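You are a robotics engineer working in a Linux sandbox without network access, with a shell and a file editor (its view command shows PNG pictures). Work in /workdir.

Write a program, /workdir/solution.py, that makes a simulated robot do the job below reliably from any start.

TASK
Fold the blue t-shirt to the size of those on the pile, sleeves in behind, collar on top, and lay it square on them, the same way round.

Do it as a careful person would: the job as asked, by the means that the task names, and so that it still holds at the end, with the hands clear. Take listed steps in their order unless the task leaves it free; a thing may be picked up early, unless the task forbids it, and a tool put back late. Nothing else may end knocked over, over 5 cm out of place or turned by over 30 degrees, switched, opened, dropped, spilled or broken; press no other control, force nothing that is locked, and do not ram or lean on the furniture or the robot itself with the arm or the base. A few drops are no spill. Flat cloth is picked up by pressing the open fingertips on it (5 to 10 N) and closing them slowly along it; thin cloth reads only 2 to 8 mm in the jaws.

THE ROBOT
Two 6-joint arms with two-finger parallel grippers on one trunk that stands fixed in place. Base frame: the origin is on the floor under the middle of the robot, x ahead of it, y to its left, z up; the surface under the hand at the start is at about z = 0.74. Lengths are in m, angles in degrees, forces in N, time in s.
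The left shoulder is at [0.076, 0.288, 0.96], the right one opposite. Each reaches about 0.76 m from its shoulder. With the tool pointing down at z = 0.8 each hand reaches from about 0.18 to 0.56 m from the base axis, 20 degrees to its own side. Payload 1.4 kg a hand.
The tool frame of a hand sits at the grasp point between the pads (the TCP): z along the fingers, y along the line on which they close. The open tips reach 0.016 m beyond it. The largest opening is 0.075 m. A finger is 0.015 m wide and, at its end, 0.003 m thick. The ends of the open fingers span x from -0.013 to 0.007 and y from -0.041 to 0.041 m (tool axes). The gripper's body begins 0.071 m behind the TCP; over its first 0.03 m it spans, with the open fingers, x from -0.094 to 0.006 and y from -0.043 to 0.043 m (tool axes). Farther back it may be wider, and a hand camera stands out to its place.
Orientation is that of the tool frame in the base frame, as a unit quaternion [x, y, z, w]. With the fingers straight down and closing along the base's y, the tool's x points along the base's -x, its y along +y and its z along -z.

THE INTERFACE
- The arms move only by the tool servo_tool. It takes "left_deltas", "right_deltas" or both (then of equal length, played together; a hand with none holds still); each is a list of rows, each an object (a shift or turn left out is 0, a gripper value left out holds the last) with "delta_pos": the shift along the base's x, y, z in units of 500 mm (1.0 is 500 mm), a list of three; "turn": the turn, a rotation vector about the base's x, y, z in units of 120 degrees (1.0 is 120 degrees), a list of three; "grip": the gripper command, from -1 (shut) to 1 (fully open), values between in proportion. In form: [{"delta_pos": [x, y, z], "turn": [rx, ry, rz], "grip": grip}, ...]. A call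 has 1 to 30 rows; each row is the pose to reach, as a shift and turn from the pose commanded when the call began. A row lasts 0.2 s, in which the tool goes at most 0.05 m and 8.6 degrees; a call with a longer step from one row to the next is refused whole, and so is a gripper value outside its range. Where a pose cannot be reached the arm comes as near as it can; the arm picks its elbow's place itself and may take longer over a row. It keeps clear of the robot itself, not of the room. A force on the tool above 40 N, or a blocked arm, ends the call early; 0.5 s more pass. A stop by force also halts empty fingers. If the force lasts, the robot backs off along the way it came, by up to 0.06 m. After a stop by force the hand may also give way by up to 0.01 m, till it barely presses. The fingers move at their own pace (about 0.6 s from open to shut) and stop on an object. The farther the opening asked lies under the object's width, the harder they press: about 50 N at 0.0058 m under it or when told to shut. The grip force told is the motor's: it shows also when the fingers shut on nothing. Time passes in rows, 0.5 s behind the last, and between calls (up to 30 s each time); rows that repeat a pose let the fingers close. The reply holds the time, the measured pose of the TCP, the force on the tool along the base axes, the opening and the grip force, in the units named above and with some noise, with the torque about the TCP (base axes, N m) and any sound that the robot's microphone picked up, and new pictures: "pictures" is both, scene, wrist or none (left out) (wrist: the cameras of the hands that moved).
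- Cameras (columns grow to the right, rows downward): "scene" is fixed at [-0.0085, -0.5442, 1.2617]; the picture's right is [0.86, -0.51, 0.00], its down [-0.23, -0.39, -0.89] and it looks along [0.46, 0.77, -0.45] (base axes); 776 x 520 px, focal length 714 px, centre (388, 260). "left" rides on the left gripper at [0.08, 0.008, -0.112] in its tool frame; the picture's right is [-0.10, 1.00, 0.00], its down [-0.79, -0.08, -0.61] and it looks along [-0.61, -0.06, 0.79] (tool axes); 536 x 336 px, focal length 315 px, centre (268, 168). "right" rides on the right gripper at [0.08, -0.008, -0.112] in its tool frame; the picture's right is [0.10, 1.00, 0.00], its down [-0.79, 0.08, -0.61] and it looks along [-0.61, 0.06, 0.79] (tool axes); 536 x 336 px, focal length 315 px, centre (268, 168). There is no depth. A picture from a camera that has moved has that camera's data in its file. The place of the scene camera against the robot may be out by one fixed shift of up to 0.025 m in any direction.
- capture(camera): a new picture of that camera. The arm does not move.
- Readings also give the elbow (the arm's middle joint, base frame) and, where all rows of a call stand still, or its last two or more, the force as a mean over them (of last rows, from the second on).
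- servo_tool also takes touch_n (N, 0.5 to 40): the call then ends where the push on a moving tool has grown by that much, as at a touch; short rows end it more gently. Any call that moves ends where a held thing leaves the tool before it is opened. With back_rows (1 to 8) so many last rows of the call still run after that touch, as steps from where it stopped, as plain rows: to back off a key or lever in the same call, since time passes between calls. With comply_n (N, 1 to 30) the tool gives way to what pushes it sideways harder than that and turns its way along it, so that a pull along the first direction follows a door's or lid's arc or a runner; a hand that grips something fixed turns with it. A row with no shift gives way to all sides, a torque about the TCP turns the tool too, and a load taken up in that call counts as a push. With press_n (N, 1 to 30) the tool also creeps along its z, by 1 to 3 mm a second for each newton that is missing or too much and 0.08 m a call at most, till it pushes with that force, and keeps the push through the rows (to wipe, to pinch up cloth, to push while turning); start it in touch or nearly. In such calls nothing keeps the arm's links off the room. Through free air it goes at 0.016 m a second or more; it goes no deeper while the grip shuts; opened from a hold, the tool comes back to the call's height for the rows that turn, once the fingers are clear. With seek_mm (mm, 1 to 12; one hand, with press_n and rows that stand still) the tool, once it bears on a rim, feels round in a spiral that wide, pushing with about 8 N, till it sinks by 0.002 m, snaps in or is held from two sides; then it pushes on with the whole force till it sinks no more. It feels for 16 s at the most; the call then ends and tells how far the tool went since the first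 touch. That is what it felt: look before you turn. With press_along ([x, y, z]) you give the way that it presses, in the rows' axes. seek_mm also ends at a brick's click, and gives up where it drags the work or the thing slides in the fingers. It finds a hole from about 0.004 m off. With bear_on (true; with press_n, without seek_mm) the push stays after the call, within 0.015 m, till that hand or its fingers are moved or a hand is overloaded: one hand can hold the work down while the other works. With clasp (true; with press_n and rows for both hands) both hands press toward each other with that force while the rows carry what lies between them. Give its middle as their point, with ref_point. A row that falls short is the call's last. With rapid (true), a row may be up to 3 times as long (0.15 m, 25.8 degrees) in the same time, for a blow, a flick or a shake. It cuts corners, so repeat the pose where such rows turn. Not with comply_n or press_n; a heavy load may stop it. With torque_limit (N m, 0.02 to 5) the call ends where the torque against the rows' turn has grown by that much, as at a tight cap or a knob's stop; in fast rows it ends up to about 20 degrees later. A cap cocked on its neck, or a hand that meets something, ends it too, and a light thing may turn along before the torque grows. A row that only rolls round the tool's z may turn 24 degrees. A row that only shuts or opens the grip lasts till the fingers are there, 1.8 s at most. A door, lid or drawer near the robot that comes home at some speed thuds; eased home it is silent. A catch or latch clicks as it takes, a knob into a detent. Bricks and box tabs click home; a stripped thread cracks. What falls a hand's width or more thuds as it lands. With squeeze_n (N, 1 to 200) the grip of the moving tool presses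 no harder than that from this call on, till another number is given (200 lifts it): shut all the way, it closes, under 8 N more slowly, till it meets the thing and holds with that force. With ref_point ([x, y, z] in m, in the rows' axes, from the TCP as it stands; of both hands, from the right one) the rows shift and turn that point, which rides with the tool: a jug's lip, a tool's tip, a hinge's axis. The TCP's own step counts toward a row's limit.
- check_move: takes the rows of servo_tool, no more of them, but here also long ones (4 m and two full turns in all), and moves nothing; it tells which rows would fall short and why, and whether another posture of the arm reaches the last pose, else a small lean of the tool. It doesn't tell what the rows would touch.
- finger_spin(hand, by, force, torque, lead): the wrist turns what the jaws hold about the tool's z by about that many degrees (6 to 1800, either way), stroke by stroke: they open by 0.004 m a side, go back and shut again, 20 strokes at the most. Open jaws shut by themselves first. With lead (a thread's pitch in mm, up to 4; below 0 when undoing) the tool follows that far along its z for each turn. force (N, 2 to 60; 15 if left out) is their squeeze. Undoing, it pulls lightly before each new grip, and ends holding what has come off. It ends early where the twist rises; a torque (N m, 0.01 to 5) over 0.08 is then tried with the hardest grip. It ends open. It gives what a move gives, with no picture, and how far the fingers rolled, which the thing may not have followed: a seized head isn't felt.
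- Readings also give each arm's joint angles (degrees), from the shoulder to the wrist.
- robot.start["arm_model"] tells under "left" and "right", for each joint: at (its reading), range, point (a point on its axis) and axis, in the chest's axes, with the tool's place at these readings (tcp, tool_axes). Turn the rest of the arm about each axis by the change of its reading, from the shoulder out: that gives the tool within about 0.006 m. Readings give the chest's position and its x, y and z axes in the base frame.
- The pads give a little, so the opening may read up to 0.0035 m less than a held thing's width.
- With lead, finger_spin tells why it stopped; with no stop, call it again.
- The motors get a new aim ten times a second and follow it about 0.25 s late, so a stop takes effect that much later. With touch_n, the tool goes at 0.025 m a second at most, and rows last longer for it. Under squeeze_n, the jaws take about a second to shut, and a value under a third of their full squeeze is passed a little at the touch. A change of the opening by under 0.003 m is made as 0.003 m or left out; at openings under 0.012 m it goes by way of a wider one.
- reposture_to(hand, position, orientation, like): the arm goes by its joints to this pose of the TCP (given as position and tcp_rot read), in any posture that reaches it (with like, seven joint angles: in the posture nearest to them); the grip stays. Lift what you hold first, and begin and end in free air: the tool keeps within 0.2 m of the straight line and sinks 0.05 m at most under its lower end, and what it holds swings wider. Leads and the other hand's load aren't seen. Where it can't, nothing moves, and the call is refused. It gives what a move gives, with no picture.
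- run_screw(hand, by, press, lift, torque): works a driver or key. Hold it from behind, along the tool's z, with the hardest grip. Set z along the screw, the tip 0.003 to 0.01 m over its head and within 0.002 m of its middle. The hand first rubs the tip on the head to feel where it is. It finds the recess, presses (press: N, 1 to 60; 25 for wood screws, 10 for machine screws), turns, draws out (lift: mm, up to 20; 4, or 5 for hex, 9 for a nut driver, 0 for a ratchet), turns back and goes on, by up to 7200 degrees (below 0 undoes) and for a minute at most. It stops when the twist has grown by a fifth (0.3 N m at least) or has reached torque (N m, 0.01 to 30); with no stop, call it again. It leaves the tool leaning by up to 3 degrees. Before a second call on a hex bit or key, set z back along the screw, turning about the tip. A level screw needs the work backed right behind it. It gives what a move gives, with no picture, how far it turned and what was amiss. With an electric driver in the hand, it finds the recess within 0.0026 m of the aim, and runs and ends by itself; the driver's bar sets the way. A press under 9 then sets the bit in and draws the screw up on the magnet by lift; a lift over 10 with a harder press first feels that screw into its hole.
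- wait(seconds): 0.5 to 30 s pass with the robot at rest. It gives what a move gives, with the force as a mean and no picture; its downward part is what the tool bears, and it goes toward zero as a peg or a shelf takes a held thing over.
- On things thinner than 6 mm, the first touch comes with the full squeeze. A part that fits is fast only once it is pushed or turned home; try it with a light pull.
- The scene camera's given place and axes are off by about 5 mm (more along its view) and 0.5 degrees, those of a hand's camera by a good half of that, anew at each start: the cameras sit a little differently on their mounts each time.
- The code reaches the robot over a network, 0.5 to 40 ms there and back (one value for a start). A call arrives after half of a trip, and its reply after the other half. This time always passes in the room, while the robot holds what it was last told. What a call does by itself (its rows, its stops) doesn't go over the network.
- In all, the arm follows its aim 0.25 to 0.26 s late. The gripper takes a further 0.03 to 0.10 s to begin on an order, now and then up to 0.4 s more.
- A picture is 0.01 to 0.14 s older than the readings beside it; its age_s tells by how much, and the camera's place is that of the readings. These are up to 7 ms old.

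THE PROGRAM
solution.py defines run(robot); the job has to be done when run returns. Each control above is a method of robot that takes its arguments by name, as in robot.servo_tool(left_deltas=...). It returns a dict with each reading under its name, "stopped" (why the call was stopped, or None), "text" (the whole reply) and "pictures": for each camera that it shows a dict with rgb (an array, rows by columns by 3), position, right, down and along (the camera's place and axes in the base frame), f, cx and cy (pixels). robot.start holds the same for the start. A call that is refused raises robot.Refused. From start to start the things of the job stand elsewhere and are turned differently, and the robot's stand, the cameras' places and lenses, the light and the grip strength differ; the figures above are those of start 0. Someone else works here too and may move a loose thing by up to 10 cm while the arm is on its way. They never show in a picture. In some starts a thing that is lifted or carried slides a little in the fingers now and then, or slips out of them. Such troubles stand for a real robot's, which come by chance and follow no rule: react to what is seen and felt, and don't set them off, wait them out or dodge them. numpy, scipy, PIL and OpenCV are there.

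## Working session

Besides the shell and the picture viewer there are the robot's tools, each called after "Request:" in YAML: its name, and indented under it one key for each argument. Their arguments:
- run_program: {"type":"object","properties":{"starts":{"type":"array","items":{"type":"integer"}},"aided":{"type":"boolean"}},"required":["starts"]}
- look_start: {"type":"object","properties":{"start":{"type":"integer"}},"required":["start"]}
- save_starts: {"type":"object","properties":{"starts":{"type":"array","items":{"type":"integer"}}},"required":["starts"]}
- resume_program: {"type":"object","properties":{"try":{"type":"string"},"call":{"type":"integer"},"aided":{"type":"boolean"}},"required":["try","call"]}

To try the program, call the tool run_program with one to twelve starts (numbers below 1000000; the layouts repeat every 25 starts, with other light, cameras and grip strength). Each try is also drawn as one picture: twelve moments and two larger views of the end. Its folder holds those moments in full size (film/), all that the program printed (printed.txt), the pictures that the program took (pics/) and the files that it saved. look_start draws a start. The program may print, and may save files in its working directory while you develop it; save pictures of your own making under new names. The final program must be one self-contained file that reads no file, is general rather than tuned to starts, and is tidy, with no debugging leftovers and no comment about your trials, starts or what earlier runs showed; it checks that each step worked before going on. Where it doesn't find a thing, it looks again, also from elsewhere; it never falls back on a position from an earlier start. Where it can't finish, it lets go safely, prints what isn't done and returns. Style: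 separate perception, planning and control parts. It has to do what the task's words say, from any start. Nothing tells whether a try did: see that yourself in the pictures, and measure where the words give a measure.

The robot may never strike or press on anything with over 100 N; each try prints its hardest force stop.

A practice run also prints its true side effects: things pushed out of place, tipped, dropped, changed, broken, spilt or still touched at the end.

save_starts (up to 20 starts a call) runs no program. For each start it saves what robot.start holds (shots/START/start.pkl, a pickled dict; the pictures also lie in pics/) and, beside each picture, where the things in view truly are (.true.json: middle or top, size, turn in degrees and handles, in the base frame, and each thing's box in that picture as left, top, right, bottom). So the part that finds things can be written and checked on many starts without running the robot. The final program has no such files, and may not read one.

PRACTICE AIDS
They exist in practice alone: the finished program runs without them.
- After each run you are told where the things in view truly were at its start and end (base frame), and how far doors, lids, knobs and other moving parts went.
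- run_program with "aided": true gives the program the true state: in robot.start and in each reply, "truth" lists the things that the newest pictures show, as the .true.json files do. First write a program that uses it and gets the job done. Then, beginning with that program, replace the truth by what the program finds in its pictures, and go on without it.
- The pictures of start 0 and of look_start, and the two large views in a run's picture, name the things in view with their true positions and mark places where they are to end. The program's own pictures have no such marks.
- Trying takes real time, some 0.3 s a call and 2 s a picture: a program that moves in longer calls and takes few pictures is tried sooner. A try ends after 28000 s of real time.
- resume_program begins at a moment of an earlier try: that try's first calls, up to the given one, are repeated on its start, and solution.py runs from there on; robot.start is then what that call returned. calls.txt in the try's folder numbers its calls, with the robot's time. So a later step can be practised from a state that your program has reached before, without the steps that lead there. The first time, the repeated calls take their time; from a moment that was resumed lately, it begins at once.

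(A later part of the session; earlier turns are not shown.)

View /workdir/runs/029_start53/film.png

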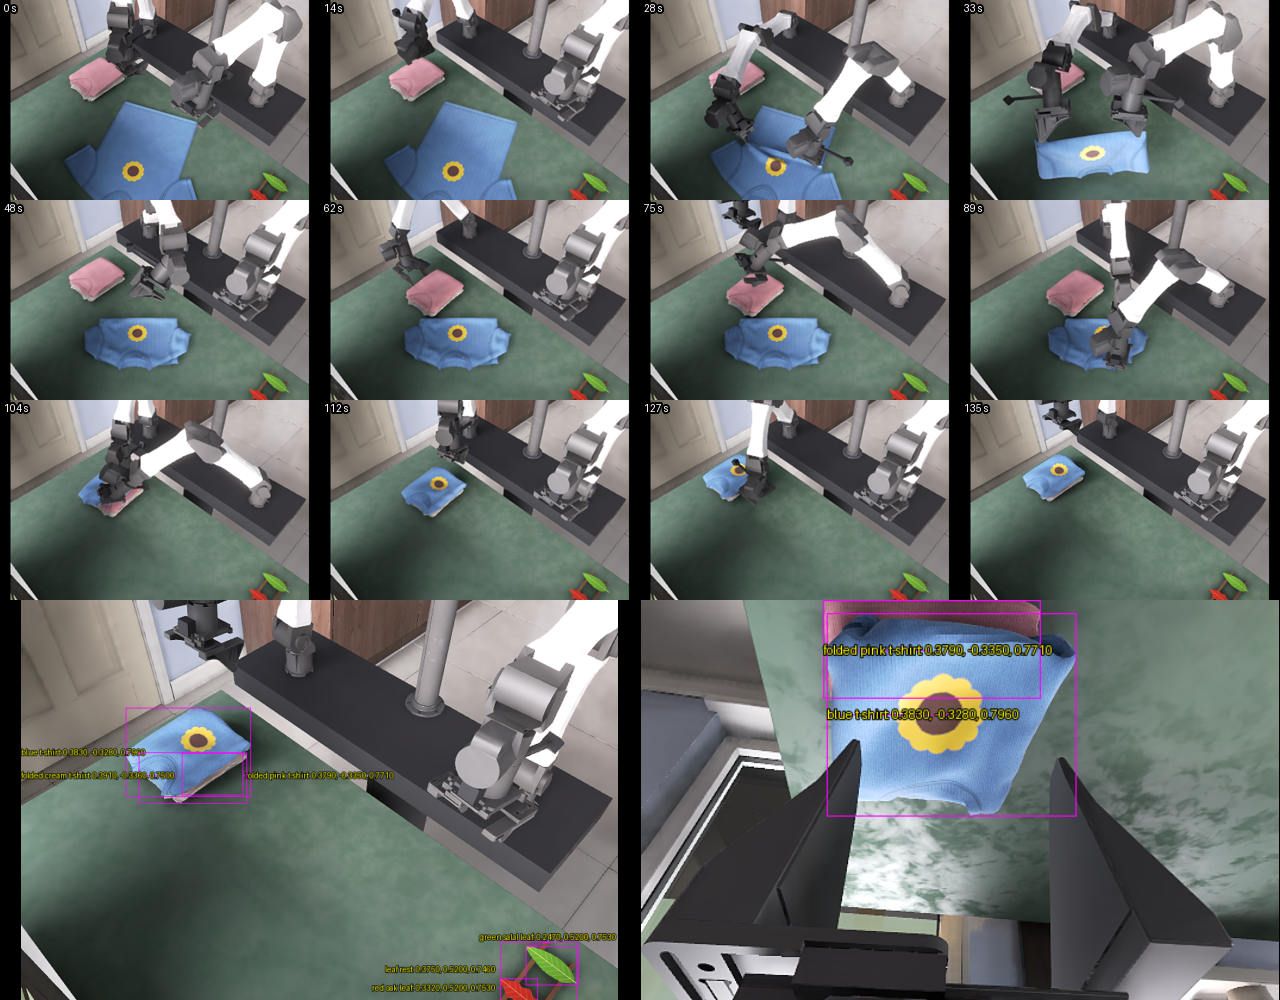

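```bash
cd /workdir; cat build.sh; wc -l src/*; cat src/a_geometry.py src/b_perception.py
```

```text
#!/bin/sh
cd /workdir
if [ "$1" = final ]; then cat src/[a-e]_*.py > solution.py; else cat src/[a-e]_*.py src/y_vars.py src/z_hook.py > solution.py; fi
python -c "import solution"
  133 src/a_geometry.py
  303 src/b_perception.py
  228 src/c_planning.py
  181 src/d_control.py
  215 src/e_job.py
    1 src/y_vars.py
   62 src/z_hook.py
 1123 total
"""Fold the blue t-shirt and lay it on the pile.

The shirt is folded by hanging it from a fold line and laying it down again, first across
(hem half behind), then lengthwise (sleeves behind). The second lay is made straight onto the
pile. Both hands are needed for it, so the pile is slid to where both reach, and back afterwards.

Parts: geometry, perception, planning, control, job. Lengths are in m, angles in degrees.
"""
from typing import NamedTuple

import cv2
import numpy as np
from scipy.ndimage import gaussian_filter1d, map_coordinates, minimum_filter1d
from scipy.spatial.transform import Rotation


class Unfinished(Exception):
    """The job cannot go on; the message says why."""


# ======================================================================================
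# Geometry
# ======================================================================================

HANDS = ("left", "right")
TABLE = 0.74
UP = np.array([0.0, 0.0, 1.0])
TIP = 0.016                                   # from the TCP to the fingertips
WIDE_OPEN = 0.075
SHOULDER = {"left": np.array([0.06, 0.3, 0.96]), "right": np.array([0.06, -0.3, 0.96])}
UPPER_ARM, FOREARM, WRIST_LINK = 0.264, 0.2523, 0.0738
WRIST_TO_TIP = np.array([0.0435, 0.0, 0.1827])    # tool axes
ELBOW_BEND = 13.77                            # the forearm's crank at a reading of zero


def heading(angle):
    return np.array([np.cos(np.radians(angle)), np.sin(np.radians(angle))])


def bearing(direction):
    return float(np.degrees(np.arctan2(direction[1], direction[0])))


def turn(vector):
    return Rotation.from_rotvec(vector, degrees=True).as_matrix()


def turn_between(a, b):
    return Rotation.from_matrix(b @ a.T).as_rotvec(degrees=True)


class Frame(NamedTuple):
    """Where a garment lies: u runs towards its collar, v to the left of that."""
    x: float
    y: float
    angle: float

    @property
    def xy(self):
        return np.array([self.x, self.y])

    @property
    def axes(self):
        return np.array([heading(self.angle), heading(self.angle + 90)])

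    def world(self, points):
        return self.xy + np.asarray(points) @ self.axes

    def local(self, points):
        return (np.asarray(points) - self.xy) @ self.axes.T

    def shifted(self, u, v=0.0):
        return Frame(*self.world((u, v)), self.angle)

    def distance(self, other, span=0.15):
        """How far a point within `span` of the origin moves between the two frames."""
        return np.linalg.norm(self.xy - other.xy) + span * np.radians(abs(self.angle - other.angle))


class Pose(NamedTuple):
    """A hand: the point between its fingertips and the tool's axes as columns."""
    tip: np.ndarray
    rot: np.ndarray

    def moved(self, shift, rotation=(0, 0, 0)):
        return Pose(self.tip + shift, turn(rotation) @ self.rot)


def hand_pose(xy, height, yaw, tilt=(0, 0)):
    """Fingers down, camera looking along `yaw`, tips swung out by the level vector `tilt`."""
    rot = turn([tilt[1], -tilt[0], 0]) @ turn([0, 0, yaw]) @ np.diag([-1.0, 1.0, -1.0])
    return Pose(np.array([xy[0], xy[1], TABLE + height]), rot)


def read_pose(reading, hand):
    rot = Rotation.from_quat(reading[hand + "_tcp_rot"]).as_matrix()
    return Pose(np.array(reading[hand + "_position"]) + TIP * rot[:, 2], rot)


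class Posture:
    """The joints of an arm at a pose: their angles, axes and lever on the fingertips."""

    def __init__(self, hand, pose):
        base, along = SHOULDER[hand], pose.rot[:, 2]
        wrist = pose.tip - pose.rot @ WRIST_TO_TIP
        azimuth = bearing(wrist - base)
        out, self.side = np.append(heading(azimuth), 0), np.append(heading(azimuth + 90), 0)
        pitch = np.arctan2(along @ out, along[2]) % (2 * np.pi)
        link = np.sin(pitch) * out + np.cos(pitch) * UP
        shoulder, knuckle = base + 0.02 * out, wrist - WRIST_LINK * link
        span = knuckle - shoulder
        self.stretch = np.linalg.norm(span)
        bend = np.arccos(np.clip((self.stretch ** 2 - UPPER_ARM ** 2 - FOREARM ** 2)
                                 / (2 * UPPER_ARM * FOREARM), -1, 1))
        lift = (np.arctan2(span @ out, span[2])
                - np.arctan2(FOREARM * np.sin(bend), UPPER_ARM + FOREARM * np.cos(bend)))
        elbow = shoulder + UPPER_ARM * (np.sin(lift) * out + np.cos(lift) * UP)
        swing = np.cross(link, self.side)
        self.elbow = np.degrees(bend) + ELBOW_BEND
        self.wrist = np.degrees(pitch - lift) - self.elbow
        self.roll = bearing([-swing @ pose.rot[:, 0], swing @ pose.rot[:, 1]])
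        self.axes = np.array([UP, self.side, self.side, self.side, swing, along])
        self.levers = np.cross(self.axes, pose.tip - [base, shoulder, elbow, knuckle, wrist, wrist])

    @property
    def reachable(self):
        return self.stretch < 0.503 and self.wrist < 83 and self.elbow < 170

    def effect(self, changes):
        """Shift and turn of the fingertips for small changes of the joint angles."""
        return np.radians(changes) @ self.levers, changes @ self.axes


# ======================================================================================
# Perception
# ======================================================================================

def mirrored(half):
    """A whole outline from its left half, which runs from the near edge to the collar."""
    return np.array(half + [(u, -v) for u, v in half[::-1] if v], float)


class Shape:
    """What a garment looks like from above, in its own frame.

    `firm` tells which outline points keep their place, `slack` how well they do, `heights`
    where the sides begin and end, and `badge` how far along u the printed flower is.
    """
    BADGE_RADIUS = 0.039

    def __init__(self, name, colour, outline, heights, slack, badge=None, firm=lambda u, v: True):
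        self.name, self.colour, self.outline = name, colour, outline
        self.heights, self.slack, self.badge = heights, slack, badge
        marks = []                                    # u, v, outward normal, lower height
        for a, b in zip(outline, np.roll(outline, -1, 0)):
            count = max(1, int(np.linalg.norm(b - a) / 0.008))
            normal = heading(bearing(b - a) + 90)
            points = a + np.outer((np.arange(count) + 0.5) / count, b - a)
            marks += [(*p, *normal, heights[0]) for p in points if firm(*p)]
        if badge is not None:
            rim = [heading(a) for a in np.linspace(0, 360, 32, endpoint=False)]
            marks += [(*((badge, 0) + self.BADGE_RADIUS * d), *-d, heights[1]) for d in rim]
        marks = np.array(marks)
        self.points, self.normals, self.lower = marks[:, :2], marks[:, 2:4], marks[:, 4]
        self.middle = (outline[:, 0].min() + outline[:, 0].max()) / 2

    def silhouette(self, frame, eye):
        """Points of the edge seen from `eye`, and points a little further along that edge."""
        points, normals = frame.world(self.points), self.normals @ frame.axes
        facing = ((eye[:2] - points) * normals).sum(1) > 0
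        z = TABLE + np.where(facing, self.lower, self.heights[1])
        return np.c_[points, z], np.c_[points + 0.002 * normals[:, ::-1] * (1, -1), z]

    def template(self, angle, cell):
        """Positive on the garment, negative round it and on its print; centred on its middle."""
        frame = Frame(0, 0, angle).shifted(-self.middle)
        outline = frame.world(self.outline) / cell
        half = int(np.abs(outline).max()) + 9
        inside = np.zeros((2 * half + 1,) * 2, np.uint8)
        cv2.fillPoly(inside, [np.round(outline + half).astype(np.int32)], 1)
        template = np.where(inside, 1.0, -1.5) * cv2.dilate(inside, np.ones((15, 15), np.uint8))
        if self.badge is not None:
            centre = np.round(frame.world((self.badge, 0)) / cell + half).astype(int)
            cv2.circle(template, tuple(centre.tolist()), round(self.BADGE_RADIUS / cell), -3.0, -1)
        return template.astype(np.float32)


SHIRT_OUTLINE = [(0, 0.1675), (0.263, 0.168), (0.246, 0.211), (0.345, 0.266), (0.405, 0.15),
                 (0.4375, 0.069), (0.4465, 0.059), (0.433, 0)]
HALVED_OUTLINE = [(0, 0.165), (0.03, 0.195), (0.125, 0.22), (0.2, 0.16), (0.218, 0.069),
                  (0.227, 0.059), (0.214, 0)]
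PILE_OUTLINE = [(-0.116, 0.08), (-0.1, 0.0905), (0.085, 0.0925), (0.097, 0.062), (0.106, 0.052), (0.094, 0)]
PILE_HEIGHT, PILE_WIDTH, PILE_LENGTH = 0.042, 0.189, 0.229
# The seams round the collar, from its middle: two in front and two at the back of the neck.
COLLAR_SEAMS = [[(0.033, 0.063), (0.013, 0.057), (-0.007, 0.047), (-0.025, 0.028), (-0.031, 0.014), (-0.033, 0)],
                [(-0.004, 0.044), (-0.019, 0.028), (-0.0255, 0.014), (-0.0275, 0)],
                [(0.023, 0.04), (0.02, 0.02), (0.019, 0)], [(0.017, 0.036), (0.014, 0.02), (0.013, 0)]]

FLAT_SHIRT = Shape("the blue t-shirt", "blue", mirrored(SHIRT_OUTLINE), (0.004, 0.005), 0.002, badge=0.291)
HALVED_SHIRT = Shape("the half-folded t-shirt", "blue", mirrored(HALVED_OUTLINE), (0.007, 0.013), 0.005,
                     badge=0.07, firm=lambda u, v: u < 0.01 and abs(v) < 0.13)
PILE = Shape("the pile", "pink", mirrored(PILE_OUTLINE), (0.03, 0.032), 0.002)
PACKET = Shape("the folded t-shirt", "blue", mirrored(PILE_OUTLINE), (0.046, 0.054), 0.01, badge=-0.045)
COLLAR_ON_HALVED, COLLAR_ON_PACKET = 0.181, 0.065      # u of the collar's middle


class Calibration:
    """How the arms and their cameras differ from the readings, as a Gaussian belief.

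    For each hand: six joint offsets, then the camera's turn and shift on its mount.
    """
    SPREAD = np.array([1.5, 2.5, 3, 3, 3, 4] + [0.3] * 3 + [0.002] * 3)
    DRIFT = np.array([0.12] * 6 + [0] * 6)
    TIP_SPREAD = 0.008

    def __init__(self):
        self.mean = np.zeros(24)
        information = np.diag(np.tile(self.SPREAD, 2) ** -2.0)
        for hand, side in zip(HANDS, (1, -1)):
            joints = slice(self.part(hand).start, self.part(hand).start + 6)
            for x, y, height in ((0.3, 0.15, 0.2), (0.45, 0.15, 0.05), (0.35, 0.35, 0.05)):
                levers = np.radians(Posture(hand, hand_pose((x, side * y), height, 0)).levers)
                information[joints, joints] += levers @ levers.T / self.TIP_SPREAD ** 2
        self.covariance = np.linalg.inv(information)

    @staticmethod
    def part(hand):
        return slice(12 * HANDS.index(hand), 12 * HANDS.index(hand) + 12)

    def error(self, hand, pose):
        """Shift and turn from where a hand is read to be to where it is."""
        return Posture(hand, pose).effect(self.mean[self.part(hand)][:6])

    def learn(self, mean, covariance):
        self.mean, self.covariance = mean, covariance + np.diag(np.tile(self.DRIFT, 2) ** 2)


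class View:
    """One picture of a hand's camera."""
    FINGER = np.array([(0.007, 0, 0.016), (-0.013, 0, 0.016), (0.007, 0.0035, 0.016),
                       (0.006, 0, -0.071), (-0.07, 0, -0.071), (0.006, 0.0285, -0.06)])
    PALM = np.array([(0.006, 0.12, -0.062), (0.006, -0.12, -0.062), (-0.09, 0.14, -0.1), (-0.09, -0.14, -0.1)])

    def __init__(self, reading, hand):
        picture = reading["pictures"][hand]
        self.hand, self.pose = hand, read_pose(reading, hand)
        self.posture = Posture(hand, self.pose)
        self.eye = np.array(picture["position"])
        self.axes = np.array([picture["right"], picture["down"], picture["along"]])
        self.focal, self.centre = picture["f"], np.array([picture["cx"], picture["cy"]])
        rgb = cv2.GaussianBlur(picture["rgb"].astype(np.float32), (0, 0), 0.8)
        gripper = self._gripper(rgb.shape[:2], reading[hand + "_finger_gap"])
        self.clear = 1.0 - cv2.dilate(gripper, np.ones((23, 23), np.uint8))
        self.clear[[0, -1]] = self.clear[:, [0, -1]] = 0
        red, green, blue = np.moveaxis(np.log(rgb + 4), 2, 0)
        self.contrast = {"blue": blue - 0.75 * green, "pink": red - 0.75 * green}
        blueness = blue - 0.5 * (green + red)
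        blueness -= np.clip(np.median(blueness[gripper > 0]), -0.1, 0.1)
        tints = {"blue": np.tanh((blueness - 0.16) / 0.1),
                 "pink": np.tanh((red + 0.7 * blue - 1.7 * green - 0.08) / 0.08)}
        burnt = {"blue": rgb[..., 2] > 250, "pink": rgb[..., 0] > 250}
        self.evidence = {c: np.where(burnt[c], np.maximum(tints[c], 0), tints[c]) for c in tints}
        lines = cv2.morphologyEx(red, cv2.MORPH_BLACKHAT, np.ones((9, 9), np.uint8))
        cloth = cv2.erode((self.evidence["blue"] >= 0).astype(np.uint8), np.ones((5, 5), np.uint8))
        self.evidence["seam"] = np.tanh(lines / 0.15) * cloth

    def _gripper(self, size, gap):
        mask = np.zeros(size, np.uint8)
        finger = self.FINGER + (0, gap / 2, 0)
        for part in (finger, finger * (1, -1, 1), self.PALM):
            pixels = self.project(self.pose.tip + (part - (0, 0, TIP)) @ self.pose.rot.T, np.zeros(12))
            cv2.fillConvexPoly(mask, cv2.convexHull(pixels.astype(np.int32)), 1)
        return mask

    def camera(self, errors, wobble=0.0):
        """The camera's true place and axes, given this arm's part of the calibration."""
        shift, rotation = self.posture.effect(errors[:6])
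        swing = turn(rotation + wobble)
        eye = self.pose.tip + shift + swing @ (self.eye - self.pose.tip + self.pose.rot @ errors[9:12])
        return eye, self.axes @ (swing @ turn(self.pose.rot @ errors[6:9])).T

    def project(self, points, errors, wobble=0.0):
        eye, axes = self.camera(errors, wobble)
        local = (points - eye) @ axes.T
        return self.centre + self.focal * local[..., :2] / np.maximum(local[..., 2:], 1e-3)

    @staticmethod
    def sample(image, pixels, order=1):
        return map_coordinates(image, [pixels[..., 1] - 0.5, pixels[..., 0] - 0.5], order=order)

    def edges(self, colour, pixels, normals, window):
        """For each pixel: is it in sight, does the colour end within the window, and how far out."""
        steps = np.arange(-window - 4, window + 5)
        probes = pixels[:, None] + steps[None, :, None] * normals[:, None]
        drop = -gaussian_filter1d(self.sample(self.contrast[colour], probes), 1.3, axis=1, order=1)
        clear = minimum_filter1d(self.sample(self.clear, probes, 0), 7, axis=1)
        drop, clear, steps = (drop * clear)[:, 3:-3], clear[:, 3:-3], steps[3:-3]
        best = 1 + drop[:, 1:-1].argmax(1)
        before, peak, after = (drop[np.arange(len(drop)), best + k] for k in (-1, 0, 1))
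        offset = steps[best] + 0.5 * (before - after) / np.minimum(before - 2 * peak + after, -1e-6)
        in_sight = clear[:, window + 1] > 0
        found = in_sight & (peak > 0.022) & (np.minimum(before, after) > 0) & (peak >= np.maximum(before, after))
        return in_sight, found, np.where(found, offset, 0.0)


def evidence_map(views, calibration, colour, places, height):
    """How much the given places look like that colour: 1 surely, -1 surely not, 0 unseen."""
    points = np.dstack([places, np.full(places.shape[:2], TABLE + height)])
    total, seen = np.zeros(places.shape[:2]), np.zeros(places.shape[:2])
    for view in views:
        pixels = view.project(points, calibration.mean[calibration.part(view.hand)])
        clear = view.sample(view.clear, pixels, 0)
        total += clear * view.sample(view.evidence[colour], pixels)
        seen += clear
    return (total / np.maximum(seen, 1)).astype(np.float32)


def search(shape, views, calibration, near=None, cell=0.005):
    """The rough frame of a shape on the table, preferring places near an earlier frame, or None."""
    places = np.dstack(np.meshgrid(np.arange(0.1, 0.9, cell), np.arange(-0.8, 0.7, cell)))
    evidence = evidence_map(views, calibration, shape.colour, places, shape.heights[1])
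    evidence = np.maximum(evidence, 0.25 * evidence)      # the colour counts for more than its absence
    pull, ahead = 0.0, 0.0
    if near is not None:
        pull, ahead = np.linalg.norm(places - near.world((shape.middle, 0)), axis=2) / 0.1, near.angle
    best = (0.05, None)
    for angle in ahead + np.arange(-45, 46, 3):
        template = shape.template(angle, cell)
        score = cv2.filter2D(evidence, -1, template, borderType=cv2.BORDER_CONSTANT) / np.abs(template).sum()
        score = score - 0.02 * (pull + abs(angle - ahead) / 45)
        cell_index = np.unravel_index(score.argmax(), score.shape)
        if score[cell_index] > best[0]:
            best = (score[cell_index], Frame(*places[cell_index], angle).shifted(-shape.middle))
    return best[1]


class Sighting(NamedTuple):
    frame: Frame
    support: float          # share of the outline in sight that lies on an edge
    spread: float           # how well the frame is pinned down
    mean: np.ndarray        # the calibration that goes with the frame
    covariance: np.ndarray


def fit(shape, frame, views, calibration, adjust):
    """Lay the shape's outline on the edges in the views; with `adjust` the calibration may give."""
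    prior = np.r_[frame, calibration.mean, np.zeros(3 * len(views))]
    information = np.diag(np.r_[0.03, 0.03, 8, np.full(24, 1e-6), np.full(3 * len(views), 0.25)] ** -2)
    if adjust:
        information[3:27, 3:27] = np.linalg.inv(calibration.covariance)
    state = prior.copy()
    for window in (36, 28, 20, 12, 8, 5, 4, 4):
        rows, offsets, sighted = [], [], 0
        for number, view in enumerate(views):
            own = np.r_[0:3, 3 + np.arange(24)[calibration.part(view.hand)], 27 + 3 * number + np.arange(3)]

            def outline(values, which=0):
                points = shape.silhouette(Frame(*values[:3]), view.eye)[which]
                return view.project(points, values[3:15], values[15:])

            pixels = outline(state[own])
            along = outline(state[own], 1) - pixels
            normals = along[:, ::-1] * (1, -1) / (np.linalg.norm(along, axis=1, keepdims=True) + 1e-9)
            distance = np.linalg.norm(shape.silhouette(Frame(*state[:3]), view.eye)[0] - view.eye, axis=1)
            noise = np.hypot(1.5, shape.slack * view.focal / distance)
            in_sight, found, offset = view.edges(shape.colour, pixels, normals, max(window, int(2 * noise.mean())))
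            slopes = np.zeros((len(pixels), len(state)))
            for index, nudge in zip(own, 1e-6 * np.eye(len(own))):
                slopes[:, index] = ((outline(state[own] + nudge) - pixels) * normals).sum(1) / 1e-6
            rows.append((slopes / noise[:, None])[found])
            offsets.append((offset / noise)[found])
            sighted += in_sight.sum()
        rows, offsets, step = np.vstack(rows), np.concatenate(offsets), np.zeros(len(state))
        for _ in range(6):
            weights = 1 / (1 + ((offsets - rows @ step) / (window / 6)) ** 2)
            hessian = rows.T @ (rows * weights[:, None]) + information
            step = np.linalg.solve(hessian, rows.T @ (offsets * weights) + information @ (prior - state))
        state += step
    support = (np.abs(offsets - rows @ step) < 1).sum() / max(sighted, 40)
    spreads = np.sqrt(np.diag(np.linalg.inv(hessian[:3, :3])))
    spread = np.hypot(*spreads[:2]) + 0.15 * np.radians(spreads[2])
    return Sighting(Frame(*state[:3]), support, spread, state[3:27], np.linalg.inv(hessian)[3:27, 3:27])


def locate(shape, views, calibration, near=None, adjust=False):
    """The frame of a shape in the views, or None where they don't show it clearly."""
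    starts = [start for start in (search(shape, views, calibration, near), near) if start]
    if not starts:
        return None
    best = max((fit(shape, start, views, calibration, adjust) for start in starts), key=lambda s: s.support)
    inside = best.frame.world(np.linspace(shape.outline, (shape.middle, 0), 12)[1:7])
    colour = evidence_map(views, calibration, shape.colour, inside, shape.heights[1]).mean()
    if best.support < 0.5 or best.spread > 0.008 or colour < -0.1:
        return None
    if adjust:
        calibration.learn(best.mean, best.covariance)
    return best.frame




def find_collar(views, calibration, near, height, reach=0.05, cell=0.001):
    """The frame of the collar's middle within `reach` of a guess, or None where its seams don't show."""
    def fine_lines(image):
        return cv2.GaussianBlur(image, (0, 0), 0.0016 / cell) - cv2.GaussianBlur(image, (0, 0), 0.006 / cell)

    half = np.round(np.array([0.05, 0.075]) / cell).astype(int)
    u, v = (cell * np.arange(-size, size + 1) for size in half + round(reach / cell))
    places = near.world(np.dstack(np.meshgrid(u, v)))
    evidence = fine_lines(evidence_map(views, calibration, "seam", places, height))
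    best = (0.3, None)
    for angle in range(-18, 19, 3):
        template = np.zeros(2 * half[::-1] + 1, np.float32)
        for seam in COLLAR_SEAMS:
            points = Frame(0, 0, angle).world(mirrored(seam)) / cell + half
            cv2.polylines(template, [np.round(points).astype(np.int32)], False, 1.0, 2)
        score = cv2.matchTemplate(evidence + 1e-4, fine_lines(template), cv2.TM_CCORR_NORMED)
        row, column = np.unravel_index(score.argmax(), score.shape)
        if score[row, column] > best[0]:
            best = (score[row, column], Frame(*places[row + half[1], column + half[0]], near.angle + angle))
    return best[1]


def overhang(views, calibration, pile, cell=0.003):
    """How far the blue cloth reaches beyond the pile's far, near, left and right edge."""
    steps = np.arange(-0.3, 0.3, cell)
    local = np.dstack(np.meshgrid(steps, steps))
    blue = evidence_map(views, calibration, "blue", pile.world(local), PACKET.heights[1]) > 0.3
    blue = cv2.morphologyEx(blue.astype(np.uint8), cv2.MORPH_OPEN, np.ones((3, 3), np.uint8))
    labels = cv2.connectedComponents(blue)[1]
    on_pile = labels[(np.abs(local) < (PILE_LENGTH / 2, PILE_WIDTH / 2)).all(2) & (blue > 0)]
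    cloth = local[np.isin(labels, on_pile)]
    if not len(cloth):
        return np.full(4, -np.inf)
    (far, left), (near, right) = cloth.max(0), -cloth.min(0)
    return np.array([far, near, left, right]) - np.repeat([PILE_LENGTH, PILE_WIDTH], 2) / 2
```

```bash
cd /workdir; cat src/c_planning.py src/d_control.py
```

```text
# ======================================================================================
# Planning
# ======================================================================================
# A move is a dict {hand: Pose}; a path is a list of moves.

REST = {"left": hand_pose((0.27, 0.32), 0.24, -10, (10, 0)),
        "right": hand_pose((0.27, -0.32), 0.24, 0, (10, 0))}
MOST_ROLL = 108

HALF_FOLD_AT = 0.218              # from the hem
HALF_FOLD_GRIP = 0.143            # to either side of the middle
RELEASE_DRAG = 0.025              # how far the half-folded shirt follows the fingers as they leave
SIDE_FOLD_AT = 0.09               # to the left of the middle
SIDE_FOLD_GRIP = (0.02, -0.008)   # beyond the first fold, and beyond the collar's middle


def raised(move, height):
    return {hand: pose.moved(UP * height) for hand, pose in move.items()}


def step_count(a, b, step, angle_step=7):
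    return max(1, *(int(np.ceil(max(np.linalg.norm(a[hand].tip - b[hand].tip) / step,
                                    np.linalg.norm(turn_between(a[hand].rot, b[hand].rot)) / angle_step)))
                    for hand in b))


def line(a, b, step, angle_step=7):
    """The straight path from one move to the next, without the first."""
    count = step_count(a, b, step, angle_step)
    return [{hand: a[hand].moved((b[hand].tip - a[hand].tip) * share, turn_between(a[hand].rot, b[hand].rot) * share)
             for hand in b} for share in np.arange(1, count + 1) / count]


def between(hand, a, b, share):
    """A pose on the way between two others, with the wrist's roll changing evenly, clear of its stops."""
    axis = np.cross(a.rot[:, 2], b.rot[:, 2])
    pose = a.moved(share * (b.tip - a.tip), share * np.degrees(axis))
    roll = np.interp(share, (0, 1), [Posture(hand, end).roll for end in (a, b)])
    for _ in range(3):
        pose = pose.moved(0, (roll - Posture(hand, pose).roll) * pose.rot[:, 2])
    return pose


def within_reach(hand, poses):
    """The same fingertip path, with the hand gradually leaning and rolling where the arm needs it."""
    def ramped(needs):
        index = np.arange(len(needs))
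        return (np.asarray(needs) - 3 * np.abs(index[:, None] - index)).max(1)

    def leaning(pose, angle):
        return pose.moved(0, -angle * Posture(hand, pose).side)

    leans = [next((a for a in range(0, 60, 2) if Posture(hand, leaning(p, a)).reachable), 60) for p in poses]
    poses = [leaning(p, a) for p, a in zip(poses, ramped(leans))]
    rolls = np.array([Posture(hand, p).roll for p in poses])
    way = np.sign(rolls[np.abs(rolls).argmax()])
    return [p.moved(0, -way * a * p.rot[:, 2]) for p, a in zip(poses, ramped(np.maximum(way * rolls - MOST_ROLL, 0)))]


def stance(hand, xy, yaw, least, most=35):
    """The smallest change of yaw, and then the smallest pitch, that lets a hand press at a place."""
    for change in sorted(range(-40, 41, 5), key=abs):
        for pitch in range(least, most + 1):
            tilt = pitch * heading(yaw + change)
            if all(Posture(hand, hand_pose(xy, h, yaw + change, tilt)).reachable for h in (-0.025, 0.04)):
                return change, pitch
    raise Unfinished(f"the {hand} hand cannot reach the t-shirt")


def viewpoint(hand, xy, height=0.42, ray=36):
    """A pose that shows a place between the open fingers, from as nearly overhead as can be."""
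    target = np.array([*xy, TABLE])
    azimuth = bearing(target - SHOULDER[hand])
    cos, sin = heading(ray)
    for back in np.arange(0, 0.45, 0.03):
        for lower in (0, 0.03, 0.06):
            eye = target + (height - lower) * UP - back * np.append(heading(azimuth), 0)
            sight = (target - eye) / np.linalg.norm(target - eye)
            for across in (90, 75, 60, 45, 30):
                closing = np.append(heading(azimuth + 90 + (across if hand == "right" else -across)), 0)
                closing = closing - sight * (closing @ sight)
                closing /= np.linalg.norm(closing)
                behind = np.cross(closing, sight)
                rot = np.column_stack([cos * behind - sin * sight, closing, sin * behind + cos * sight])
                pose = Pose(eye - rot @ (0.08, 0, -0.112 - TIP), rot)
                posture = Posture(hand, pose)
                if posture.reachable and abs(posture.roll) < MOST_ROLL:
                    return pose
    return REST[hand]


class Hold(NamedTuple):
    """Both hands on one fold line, which runs along `angle` from the right hand to the left.

    Yaws count from that line; a pitch swings the tips along the hand's yaw, a lean to the
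    right of the line. `rise` is how much higher the right hand is than the left.
    """
    x: float
    y: float
    angle: float
    height: float
    span: float
    left_yaw: float
    right_yaw: float
    left_pitch: float
    right_pitch: float
    left_lean: float = 0.0
    right_lean: float = 0.0
    rise: float = 0.0

    def move(self):
        move = {}
        for hand, side, yaw, pitch, lean in (("left", 1, self.left_yaw, self.left_pitch, self.left_lean),
                                             ("right", -1, self.right_yaw, self.right_pitch, self.right_lean)):
            xy = (self.x, self.y) + side * self.span / 2 * heading(self.angle)
            tilt = pitch * heading(self.angle + yaw) + lean * heading(self.angle - 90)
            move[hand] = hand_pose(xy, self.height - side * self.rise / 2, self.angle + yaw, tilt)
        return move


def through(holds, step):
    """The path through a row of holds, without the first; the hands keep their distance."""
    path = []
    for a, b in zip(holds, holds[1:]):
        count = step_count(a.move(), b.move(), step)
        path += [Hold(*values).move() for values in np.linspace(a, b, count + 1)[1:]]
    return path


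def half_fold_grip(shirt):
    """The hands on the flat shirt's waist line, facing each other."""
    left_yaw, left_pitch = stance("left", shirt.world((HALF_FOLD_AT, HALF_FOLD_GRIP)), shirt.angle - 90, 10)
    right_yaw, right_pitch = stance("right", shirt.world((HALF_FOLD_AT, -HALF_FOLD_GRIP)), shirt.angle + 90, 10)
    return Hold(*shirt.world((HALF_FOLD_AT, 0)), shirt.angle + 90, 0, 2 * HALF_FOLD_GRIP,
                left_yaw - 180, right_yaw, left_pitch, right_pitch)


def half_fold_paths(grip, target):
    """Hang the shirt from its waist, then draw it down so that it trails out, face up, at the target."""
    span = grip.span + 0.006

    def over(u, height, lean):
        return Hold(*target.world((u, 0)), target.angle + 90, height, span, -180, -10, 10, 12, lean, lean)

    top = over(0.21, 0.24, 20)
    carry = [grip, grip._replace(height=0.05, span=span - 0.002),
             grip._replace(height=0.24, span=span, left_lean=10, right_lean=10), top]
    lay = [top, over(0.19, 0.19, 25), over(0.10, 0.10, 25), over(0.04, 0.045, 20), over(0, 0.022, 10)]
    return through(carry, 0.03), through(lay, 0.025)


def side_fold_grip(halved, collar):
    """The hands one behind the other on the line where the left sleeve is to turn under."""
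    near = halved.world((SIDE_FOLD_GRIP[0], SIDE_FOLD_AT))
    far = halved.world(halved.local(collar.xy) + (SIDE_FOLD_GRIP[1], SIDE_FOLD_AT))
    angle = bearing(far - near)
    left_yaw, left_pitch = stance("left", far, angle - 10, 5)
    right_yaw, right_pitch = stance("right", near, angle, 28, 40)
    return Hold(*(near + far) / 2, angle, 0.003, np.linalg.norm(far - near),
                left_yaw - 10, right_yaw, left_pitch, right_pitch)


LAY = dict(u=-0.002, v=0.056, width=0.16, rise=0.03, skew=0.012, arc=0.62, start=0.03, twist=0.0)


def side_fold_paths(grip, pile):
    """Hang the shirt over the pile and lay it in an S: out to the right, and back over itself.

    The long right flap goes down first and ends up underneath; the short left one hangs
    inside the second stroke, so both sleeves are behind the front panel.
    """
    span, end = grip.span + 0.004, pile.shifted(LAY["u"], LAY["v"])
    width, rise, skew, arc = LAY["width"], LAY["rise"], LAY["skew"], LAY["arc"]

    def over(right, height, rise=0.0, lean=15):
        ahead = skew * rise / LAY["rise"]
        return Hold(*end.world((ahead, -right)), pile.angle + LAY["twist"], PILE_HEIGHT + height, span, -20, 0, 5, 8, 20, -lean, rise)

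    top, out = over(LAY["start"], 0.345, rise), width + 0.015
    carry = [grip, grip._replace(height=0.05),
             grip._replace(height=0.36, span=span, left_lean=10, right_lean=-10), top]
    lay = [top, over(LAY["start"], 0.325, rise), over(out, width, rise),
           over(out * (1 - arc), width * arc + 0.005), over(0.025, 0.045, lean=10), over(0, 0.026, lean=5)]
    return through(carry, 0.03), through(lay, 0.02)


def pile_hover(hand, pile):
    """A hand a little above where it will let go of the shirt, with the pile in its view."""
    u, yaw, pitch = {"left": (0.04, -20, 5), "right": (-0.085, 0, 0)}[hand]
    return {hand: hand_pose(pile.world((u, 0.02)), 0.14, pile.angle + yaw, pitch * heading(pile.angle + yaw))}


def pile_station(pile, halved):
    """Where to slide the pile to: towards the left arm, as far as the half-folded shirt allows."""
    corners = mirrored([(0, 0.165), (0.03, 0.205), (0.125, 0.23), (0.19, 0.137)])
    rim = pile.local(halved.world(np.vstack(np.linspace(corners, np.roll(corners, -1, 0), 12))))
    room = rim[rim[:, 0] < 0.105, 1].min(initial=np.inf) - PILE_WIDTH / 2 - 0.012
    return pile.shifted(0, min(room, (-0.13 - pile.y) / pile.axes[1, 1]))


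def half_fold_place(pile):
    """Where to lay the half-folded shirt.

    The right hand must reach it, and the left hand must reach the pile once that stands
    beside it; within these bounds it stays as near the middle of the table as it can.
    """
    def cost(place):
        station = pile_station(pile, place.shifted(-RELEASE_DRAG))
        right_reach = np.linalg.norm(place.world((0.2, -HALF_FOLD_GRIP)) - SHOULDER["right"][:2])
        left_reach = np.linalg.norm(station.world((0.065, -0.105)) - SHOULDER["left"][:2])
        strain = max(0, right_reach - 0.68) + max(0, left_reach - 0.67) + max(0, -0.19 - station.y)
        return place.y + place.world((0.125, 0.24))[1] + 4 * strain

    places = [Frame(x, y, angle) for x in np.arange(0.37, 0.435, 0.01) for y in np.arange(-0.06, 0.2, 0.01)
              for angle in range(35, 51, 5)]
    return min((place for place in places if place.world((-0.05, HALF_FOLD_GRIP))[0] > 0.265
                and place.world((-0.115, SIDE_FOLD_AT))[0] > 0.23), key=cost)


def pusher(pile, way, gap, height):
    """The right hand's open fingertips beside the pile, to push it to its left (1) or right (-1).

    Pushing to the right, with the shirt on top, the fingers lean well away from its edge.
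    """
    xy = pile.world((0.004, -way * (PILE_WIDTH / 2 + 0.004 + gap)))
    return {"right": hand_pose(xy, height, pile.angle - 90 * way, (8 if way > 0 else -18) * pile.axes[1])}


# ======================================================================================
# Control
# ======================================================================================

class Arms:
    """Moves the hands through true poses, allowing for the calibration and the soft joints."""
    STIFFNESS = np.array([80, 72, 80, 20, 30, 30.0])      # N m per radian
    EMPTY = 0.001                                         # a smaller opening has no cloth in it

    def __init__(self, robot, calibration):
        self.robot, self.calibration, self.reading = robot, calibration, robot.start
        self.sent = {hand: read_pose(robot.start, hand) for hand in HANDS}

    # ---- state

    def _true(self, hand, pose):
        return pose.moved(*self.calibration.error(hand, pose))

    def aim(self, hands=HANDS):
        return {hand: self._true(hand, self.sent[hand]) for hand in hands}

    def where(self, hand):
        return self._true(hand, read_pose(self.reading, hand))

    def distance(self, move):
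        return max(np.linalg.norm(self.where(hand).tip - pose.tip) for hand, pose in move.items())

    def gap(self, hand):
        return self.reading[hand + "_finger_gap"]

    def holds(self, hand):
        return self.EMPTY < self.gap(hand) < 0.015

    def push_down(self, hand):
        return self.reading.get(hand + "_mean force", self.reading[hand + "_wrist_force"])[2]

    def view(self, hand):
        return View({**self.reading, "pictures": self.robot.capture(camera=hand)["pictures"]}, hand)

    # ---- calls

    def _commands(self, path, ease):
        """The poses to command so that the fingertips truly follow the path."""
        columns = {}
        for hand in path[0]:
            poses = [move[hand].moved(0, -self.calibration.error(hand, move[hand])[1]) for move in path]
            poses = within_reach(hand, poses) if ease else poses
            columns[hand] = [p.moved(-self.calibration.error(hand, p)[0]) for p in poses]
        commands, last = [], self.sent
        for poses in zip(*columns.values()):
            move = dict(zip(columns, poses))
            commands += line(last, move, 0.045, 8)
            last = move
        return commands

    def _call(self, commands, openings=()):
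        """One call of servo_tool; tells whether it ran to its end."""
        rows = {}
        for hand in commands[0]:
            start = self.sent[hand]
            rows[hand + "_deltas"] = [
                {"delta_pos": ((pose.tip - start.tip - TIP * (pose.rot - start.rot)[:, 2]) / 0.5).tolist(),
                 "turn": (turn_between(start.rot, pose.rot) / 120).tolist()}
                for pose in (move[hand] for move in commands)]
            for row, opening in zip(rows[hand + "_deltas"], openings):
                row["grip"] = 2 * float(opening) / WIDE_OPEN - 1
        self.reading = self.robot.servo_tool(**rows)
        whole = not self.reading["stopped"] and "out of reach" not in self.reading["text"]
        self.sent.update(commands[-1] if whole else {hand: read_pose(self.reading, hand) for hand in commands[0]})
        return whole

    def follow(self, path, opening=None, settle=0, ease=True):
        """Run along a path; tells whether it got to the end."""
        commands = self._commands(path, ease)
        commands += commands[-1:] * settle
        openings = [] if opening is None else [opening] * 30
        return all(self._call(commands[first:first + 30], openings) for first in range(0, len(commands), 30))

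    def go(self, *moves, step=0.04, **options):
        """Straight through the given moves; tells whether it got to the end."""
        path, last = [], self.aim()
        for move in moves:
            path += line(last, move, step)
            last = move
        return self.follow(path, **options)

    def grip(self, hands, opening):
        self._call([{hand: self.sent[hand] for hand in hands}], [opening])

    # ---- with empty hands

    def fly(self, move):
        """Through free air, above everything on the table; tells whether the open hands arrived."""
        def above(poses):
            return {hand: pose.moved(UP * max(0, TABLE + 0.16 - pose.tip[2])) for hand, pose in poses.items()}

        for _ in range(2):
            start, end = above(self.aim(move)), above(move)
            way = [{hand: between(hand, start[hand], end[hand], share) for hand in move} for share in (1 / 3, 2 / 3)]
            if self.go(start, *way, end, move, opening=WIDE_OPEN, settle=1) or self.distance(move) < 0.015:
                return True
        return False

    def rest(self, *hands):
        for hand in hands:
            if self.distance({hand: REST[hand]}) > 0.03:
                self.fly({hand: REST[hand]})

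    def push(self, pile, goal):
        """From above the pile: slide it sideways to the goal; tells whether nothing was in the way."""
        way = np.sign(pile.local(goal.xy)[1])
        gap = 0.025 if way > 0 else 0.04
        down = (self.go(pusher(pile, way, gap, 0.12), pusher(pile, way, gap, 0.03))
                and self.go(pusher(pile, way, gap, 0.011), step=0.01, settle=1)
                and self.where("right").tip[2] < TABLE + 0.025)
        done = down and self.go(pusher(goal, way, 0, 0.011), step=0.018, settle=1)
        clear = {"right": self.aim()["right"].moved(np.append(-0.025 * way * pile.axes[1], 0.01))}
        self.go(clear, raised(clear, 0.14))
        return done

    # ---- with cloth

    def _pressing(self, move, forces):
        """The aim beyond a touch at which the soft joints yield so as to press straight down."""
        aim = {}
        for hand, pose in move.items():
            posture = Posture(hand, pose)
            aim[hand] = pose.moved(*posture.effect(-np.degrees(forces[hand] * posture.levers[:, 2] / self.STIFFNESS)))
        return aim

    def pinch(self, move, opening, force):
        """Press the open fingertips on the cloth and close them slowly along it."""
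        touch = {hand: p.moved(UP * max(-0.007 * p.rot[2, 0], 0.013 * p.rot[2, 0])) for hand, p in move.items()}
        forces = dict.fromkeys(move, force)
        self.go(raised(touch, 0.02), step=0.03, opening=opening, ease=False)
        self.go(touch, self._pressing(touch, forces), step=0.007, settle=3, ease=False)
        for _ in range(2):
            missing = {hand: force - self.push_down(hand) for hand in move}
            if max(missing.values()) < 1.5:
                break
            forces = {hand: forces[hand] + np.clip(missing[hand], 0, 4) for hand in move}
            self.go(self._pressing(touch, forces), step=0.007, settle=3, ease=False)
        aim = {hand: self.sent[hand] for hand in move}
        rows = [raised(aim, 0.0003 * (row % 2)) for row in range(7)]      # moving rows keep their pace
        if not self._call(rows, np.linspace(opening, 0.008, 8)[1:]):
            self._call(line(self.sent, aim, 0.01))
        self.grip(move, 0.0)
        for hand in move:
            if self.reading[hand + "_grasp_force"] < 25:      # the jaws stopped before the cloth gave
                self.grip([hand], self.gap(hand))
                self.grip([hand], 0.0)

    def carry(self, path, settle):
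        """Follow a path with the cloth in both hands; gives the part that is left when one loses it."""
        for _ in range(3):
            if self.follow(path, settle=settle):
                return []
            path = path[int(np.argmin([self.distance(move) for move in path])):]
            if not all(map(self.holds, HANDS)):
                break
        return path

    def release(self, direction, floor, length):
        """Open a little and draw the fingers out of the fold, smoothing its edge down as they go."""
        self.grip(HANDS, 0.02)
        start = self.aim()
        stroke = [{hand: Pose(np.append(p.tip[:2] + out * direction, TABLE + floor + height), p.rot)
                   for hand, p in start.items()} for out, height in ((0.02, 0.018), (0.035, 0.009), (length, 0.009))]
        self.go(*stroke, step=0.012)
        self.go(raised(stroke[-1], 0.06), raised(stroke[-1], 0.16))

    def let_go(self):
        """Set down whatever the hands still hold, open them and lift them clear."""
        holding = [hand for hand in HANDS if self.holds(hand)]
        if holding:
            lowest = min(pose.tip[2] for pose in self.aim(holding).values())
            self.go(raised(self.aim(), min(0, TABLE + PILE_HEIGHT + 0.04 - lowest)), step=0.02)
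        self.grip(HANDS, 0.03)
        self.go(raised(self.aim(), 0.06), step=0.02)
```

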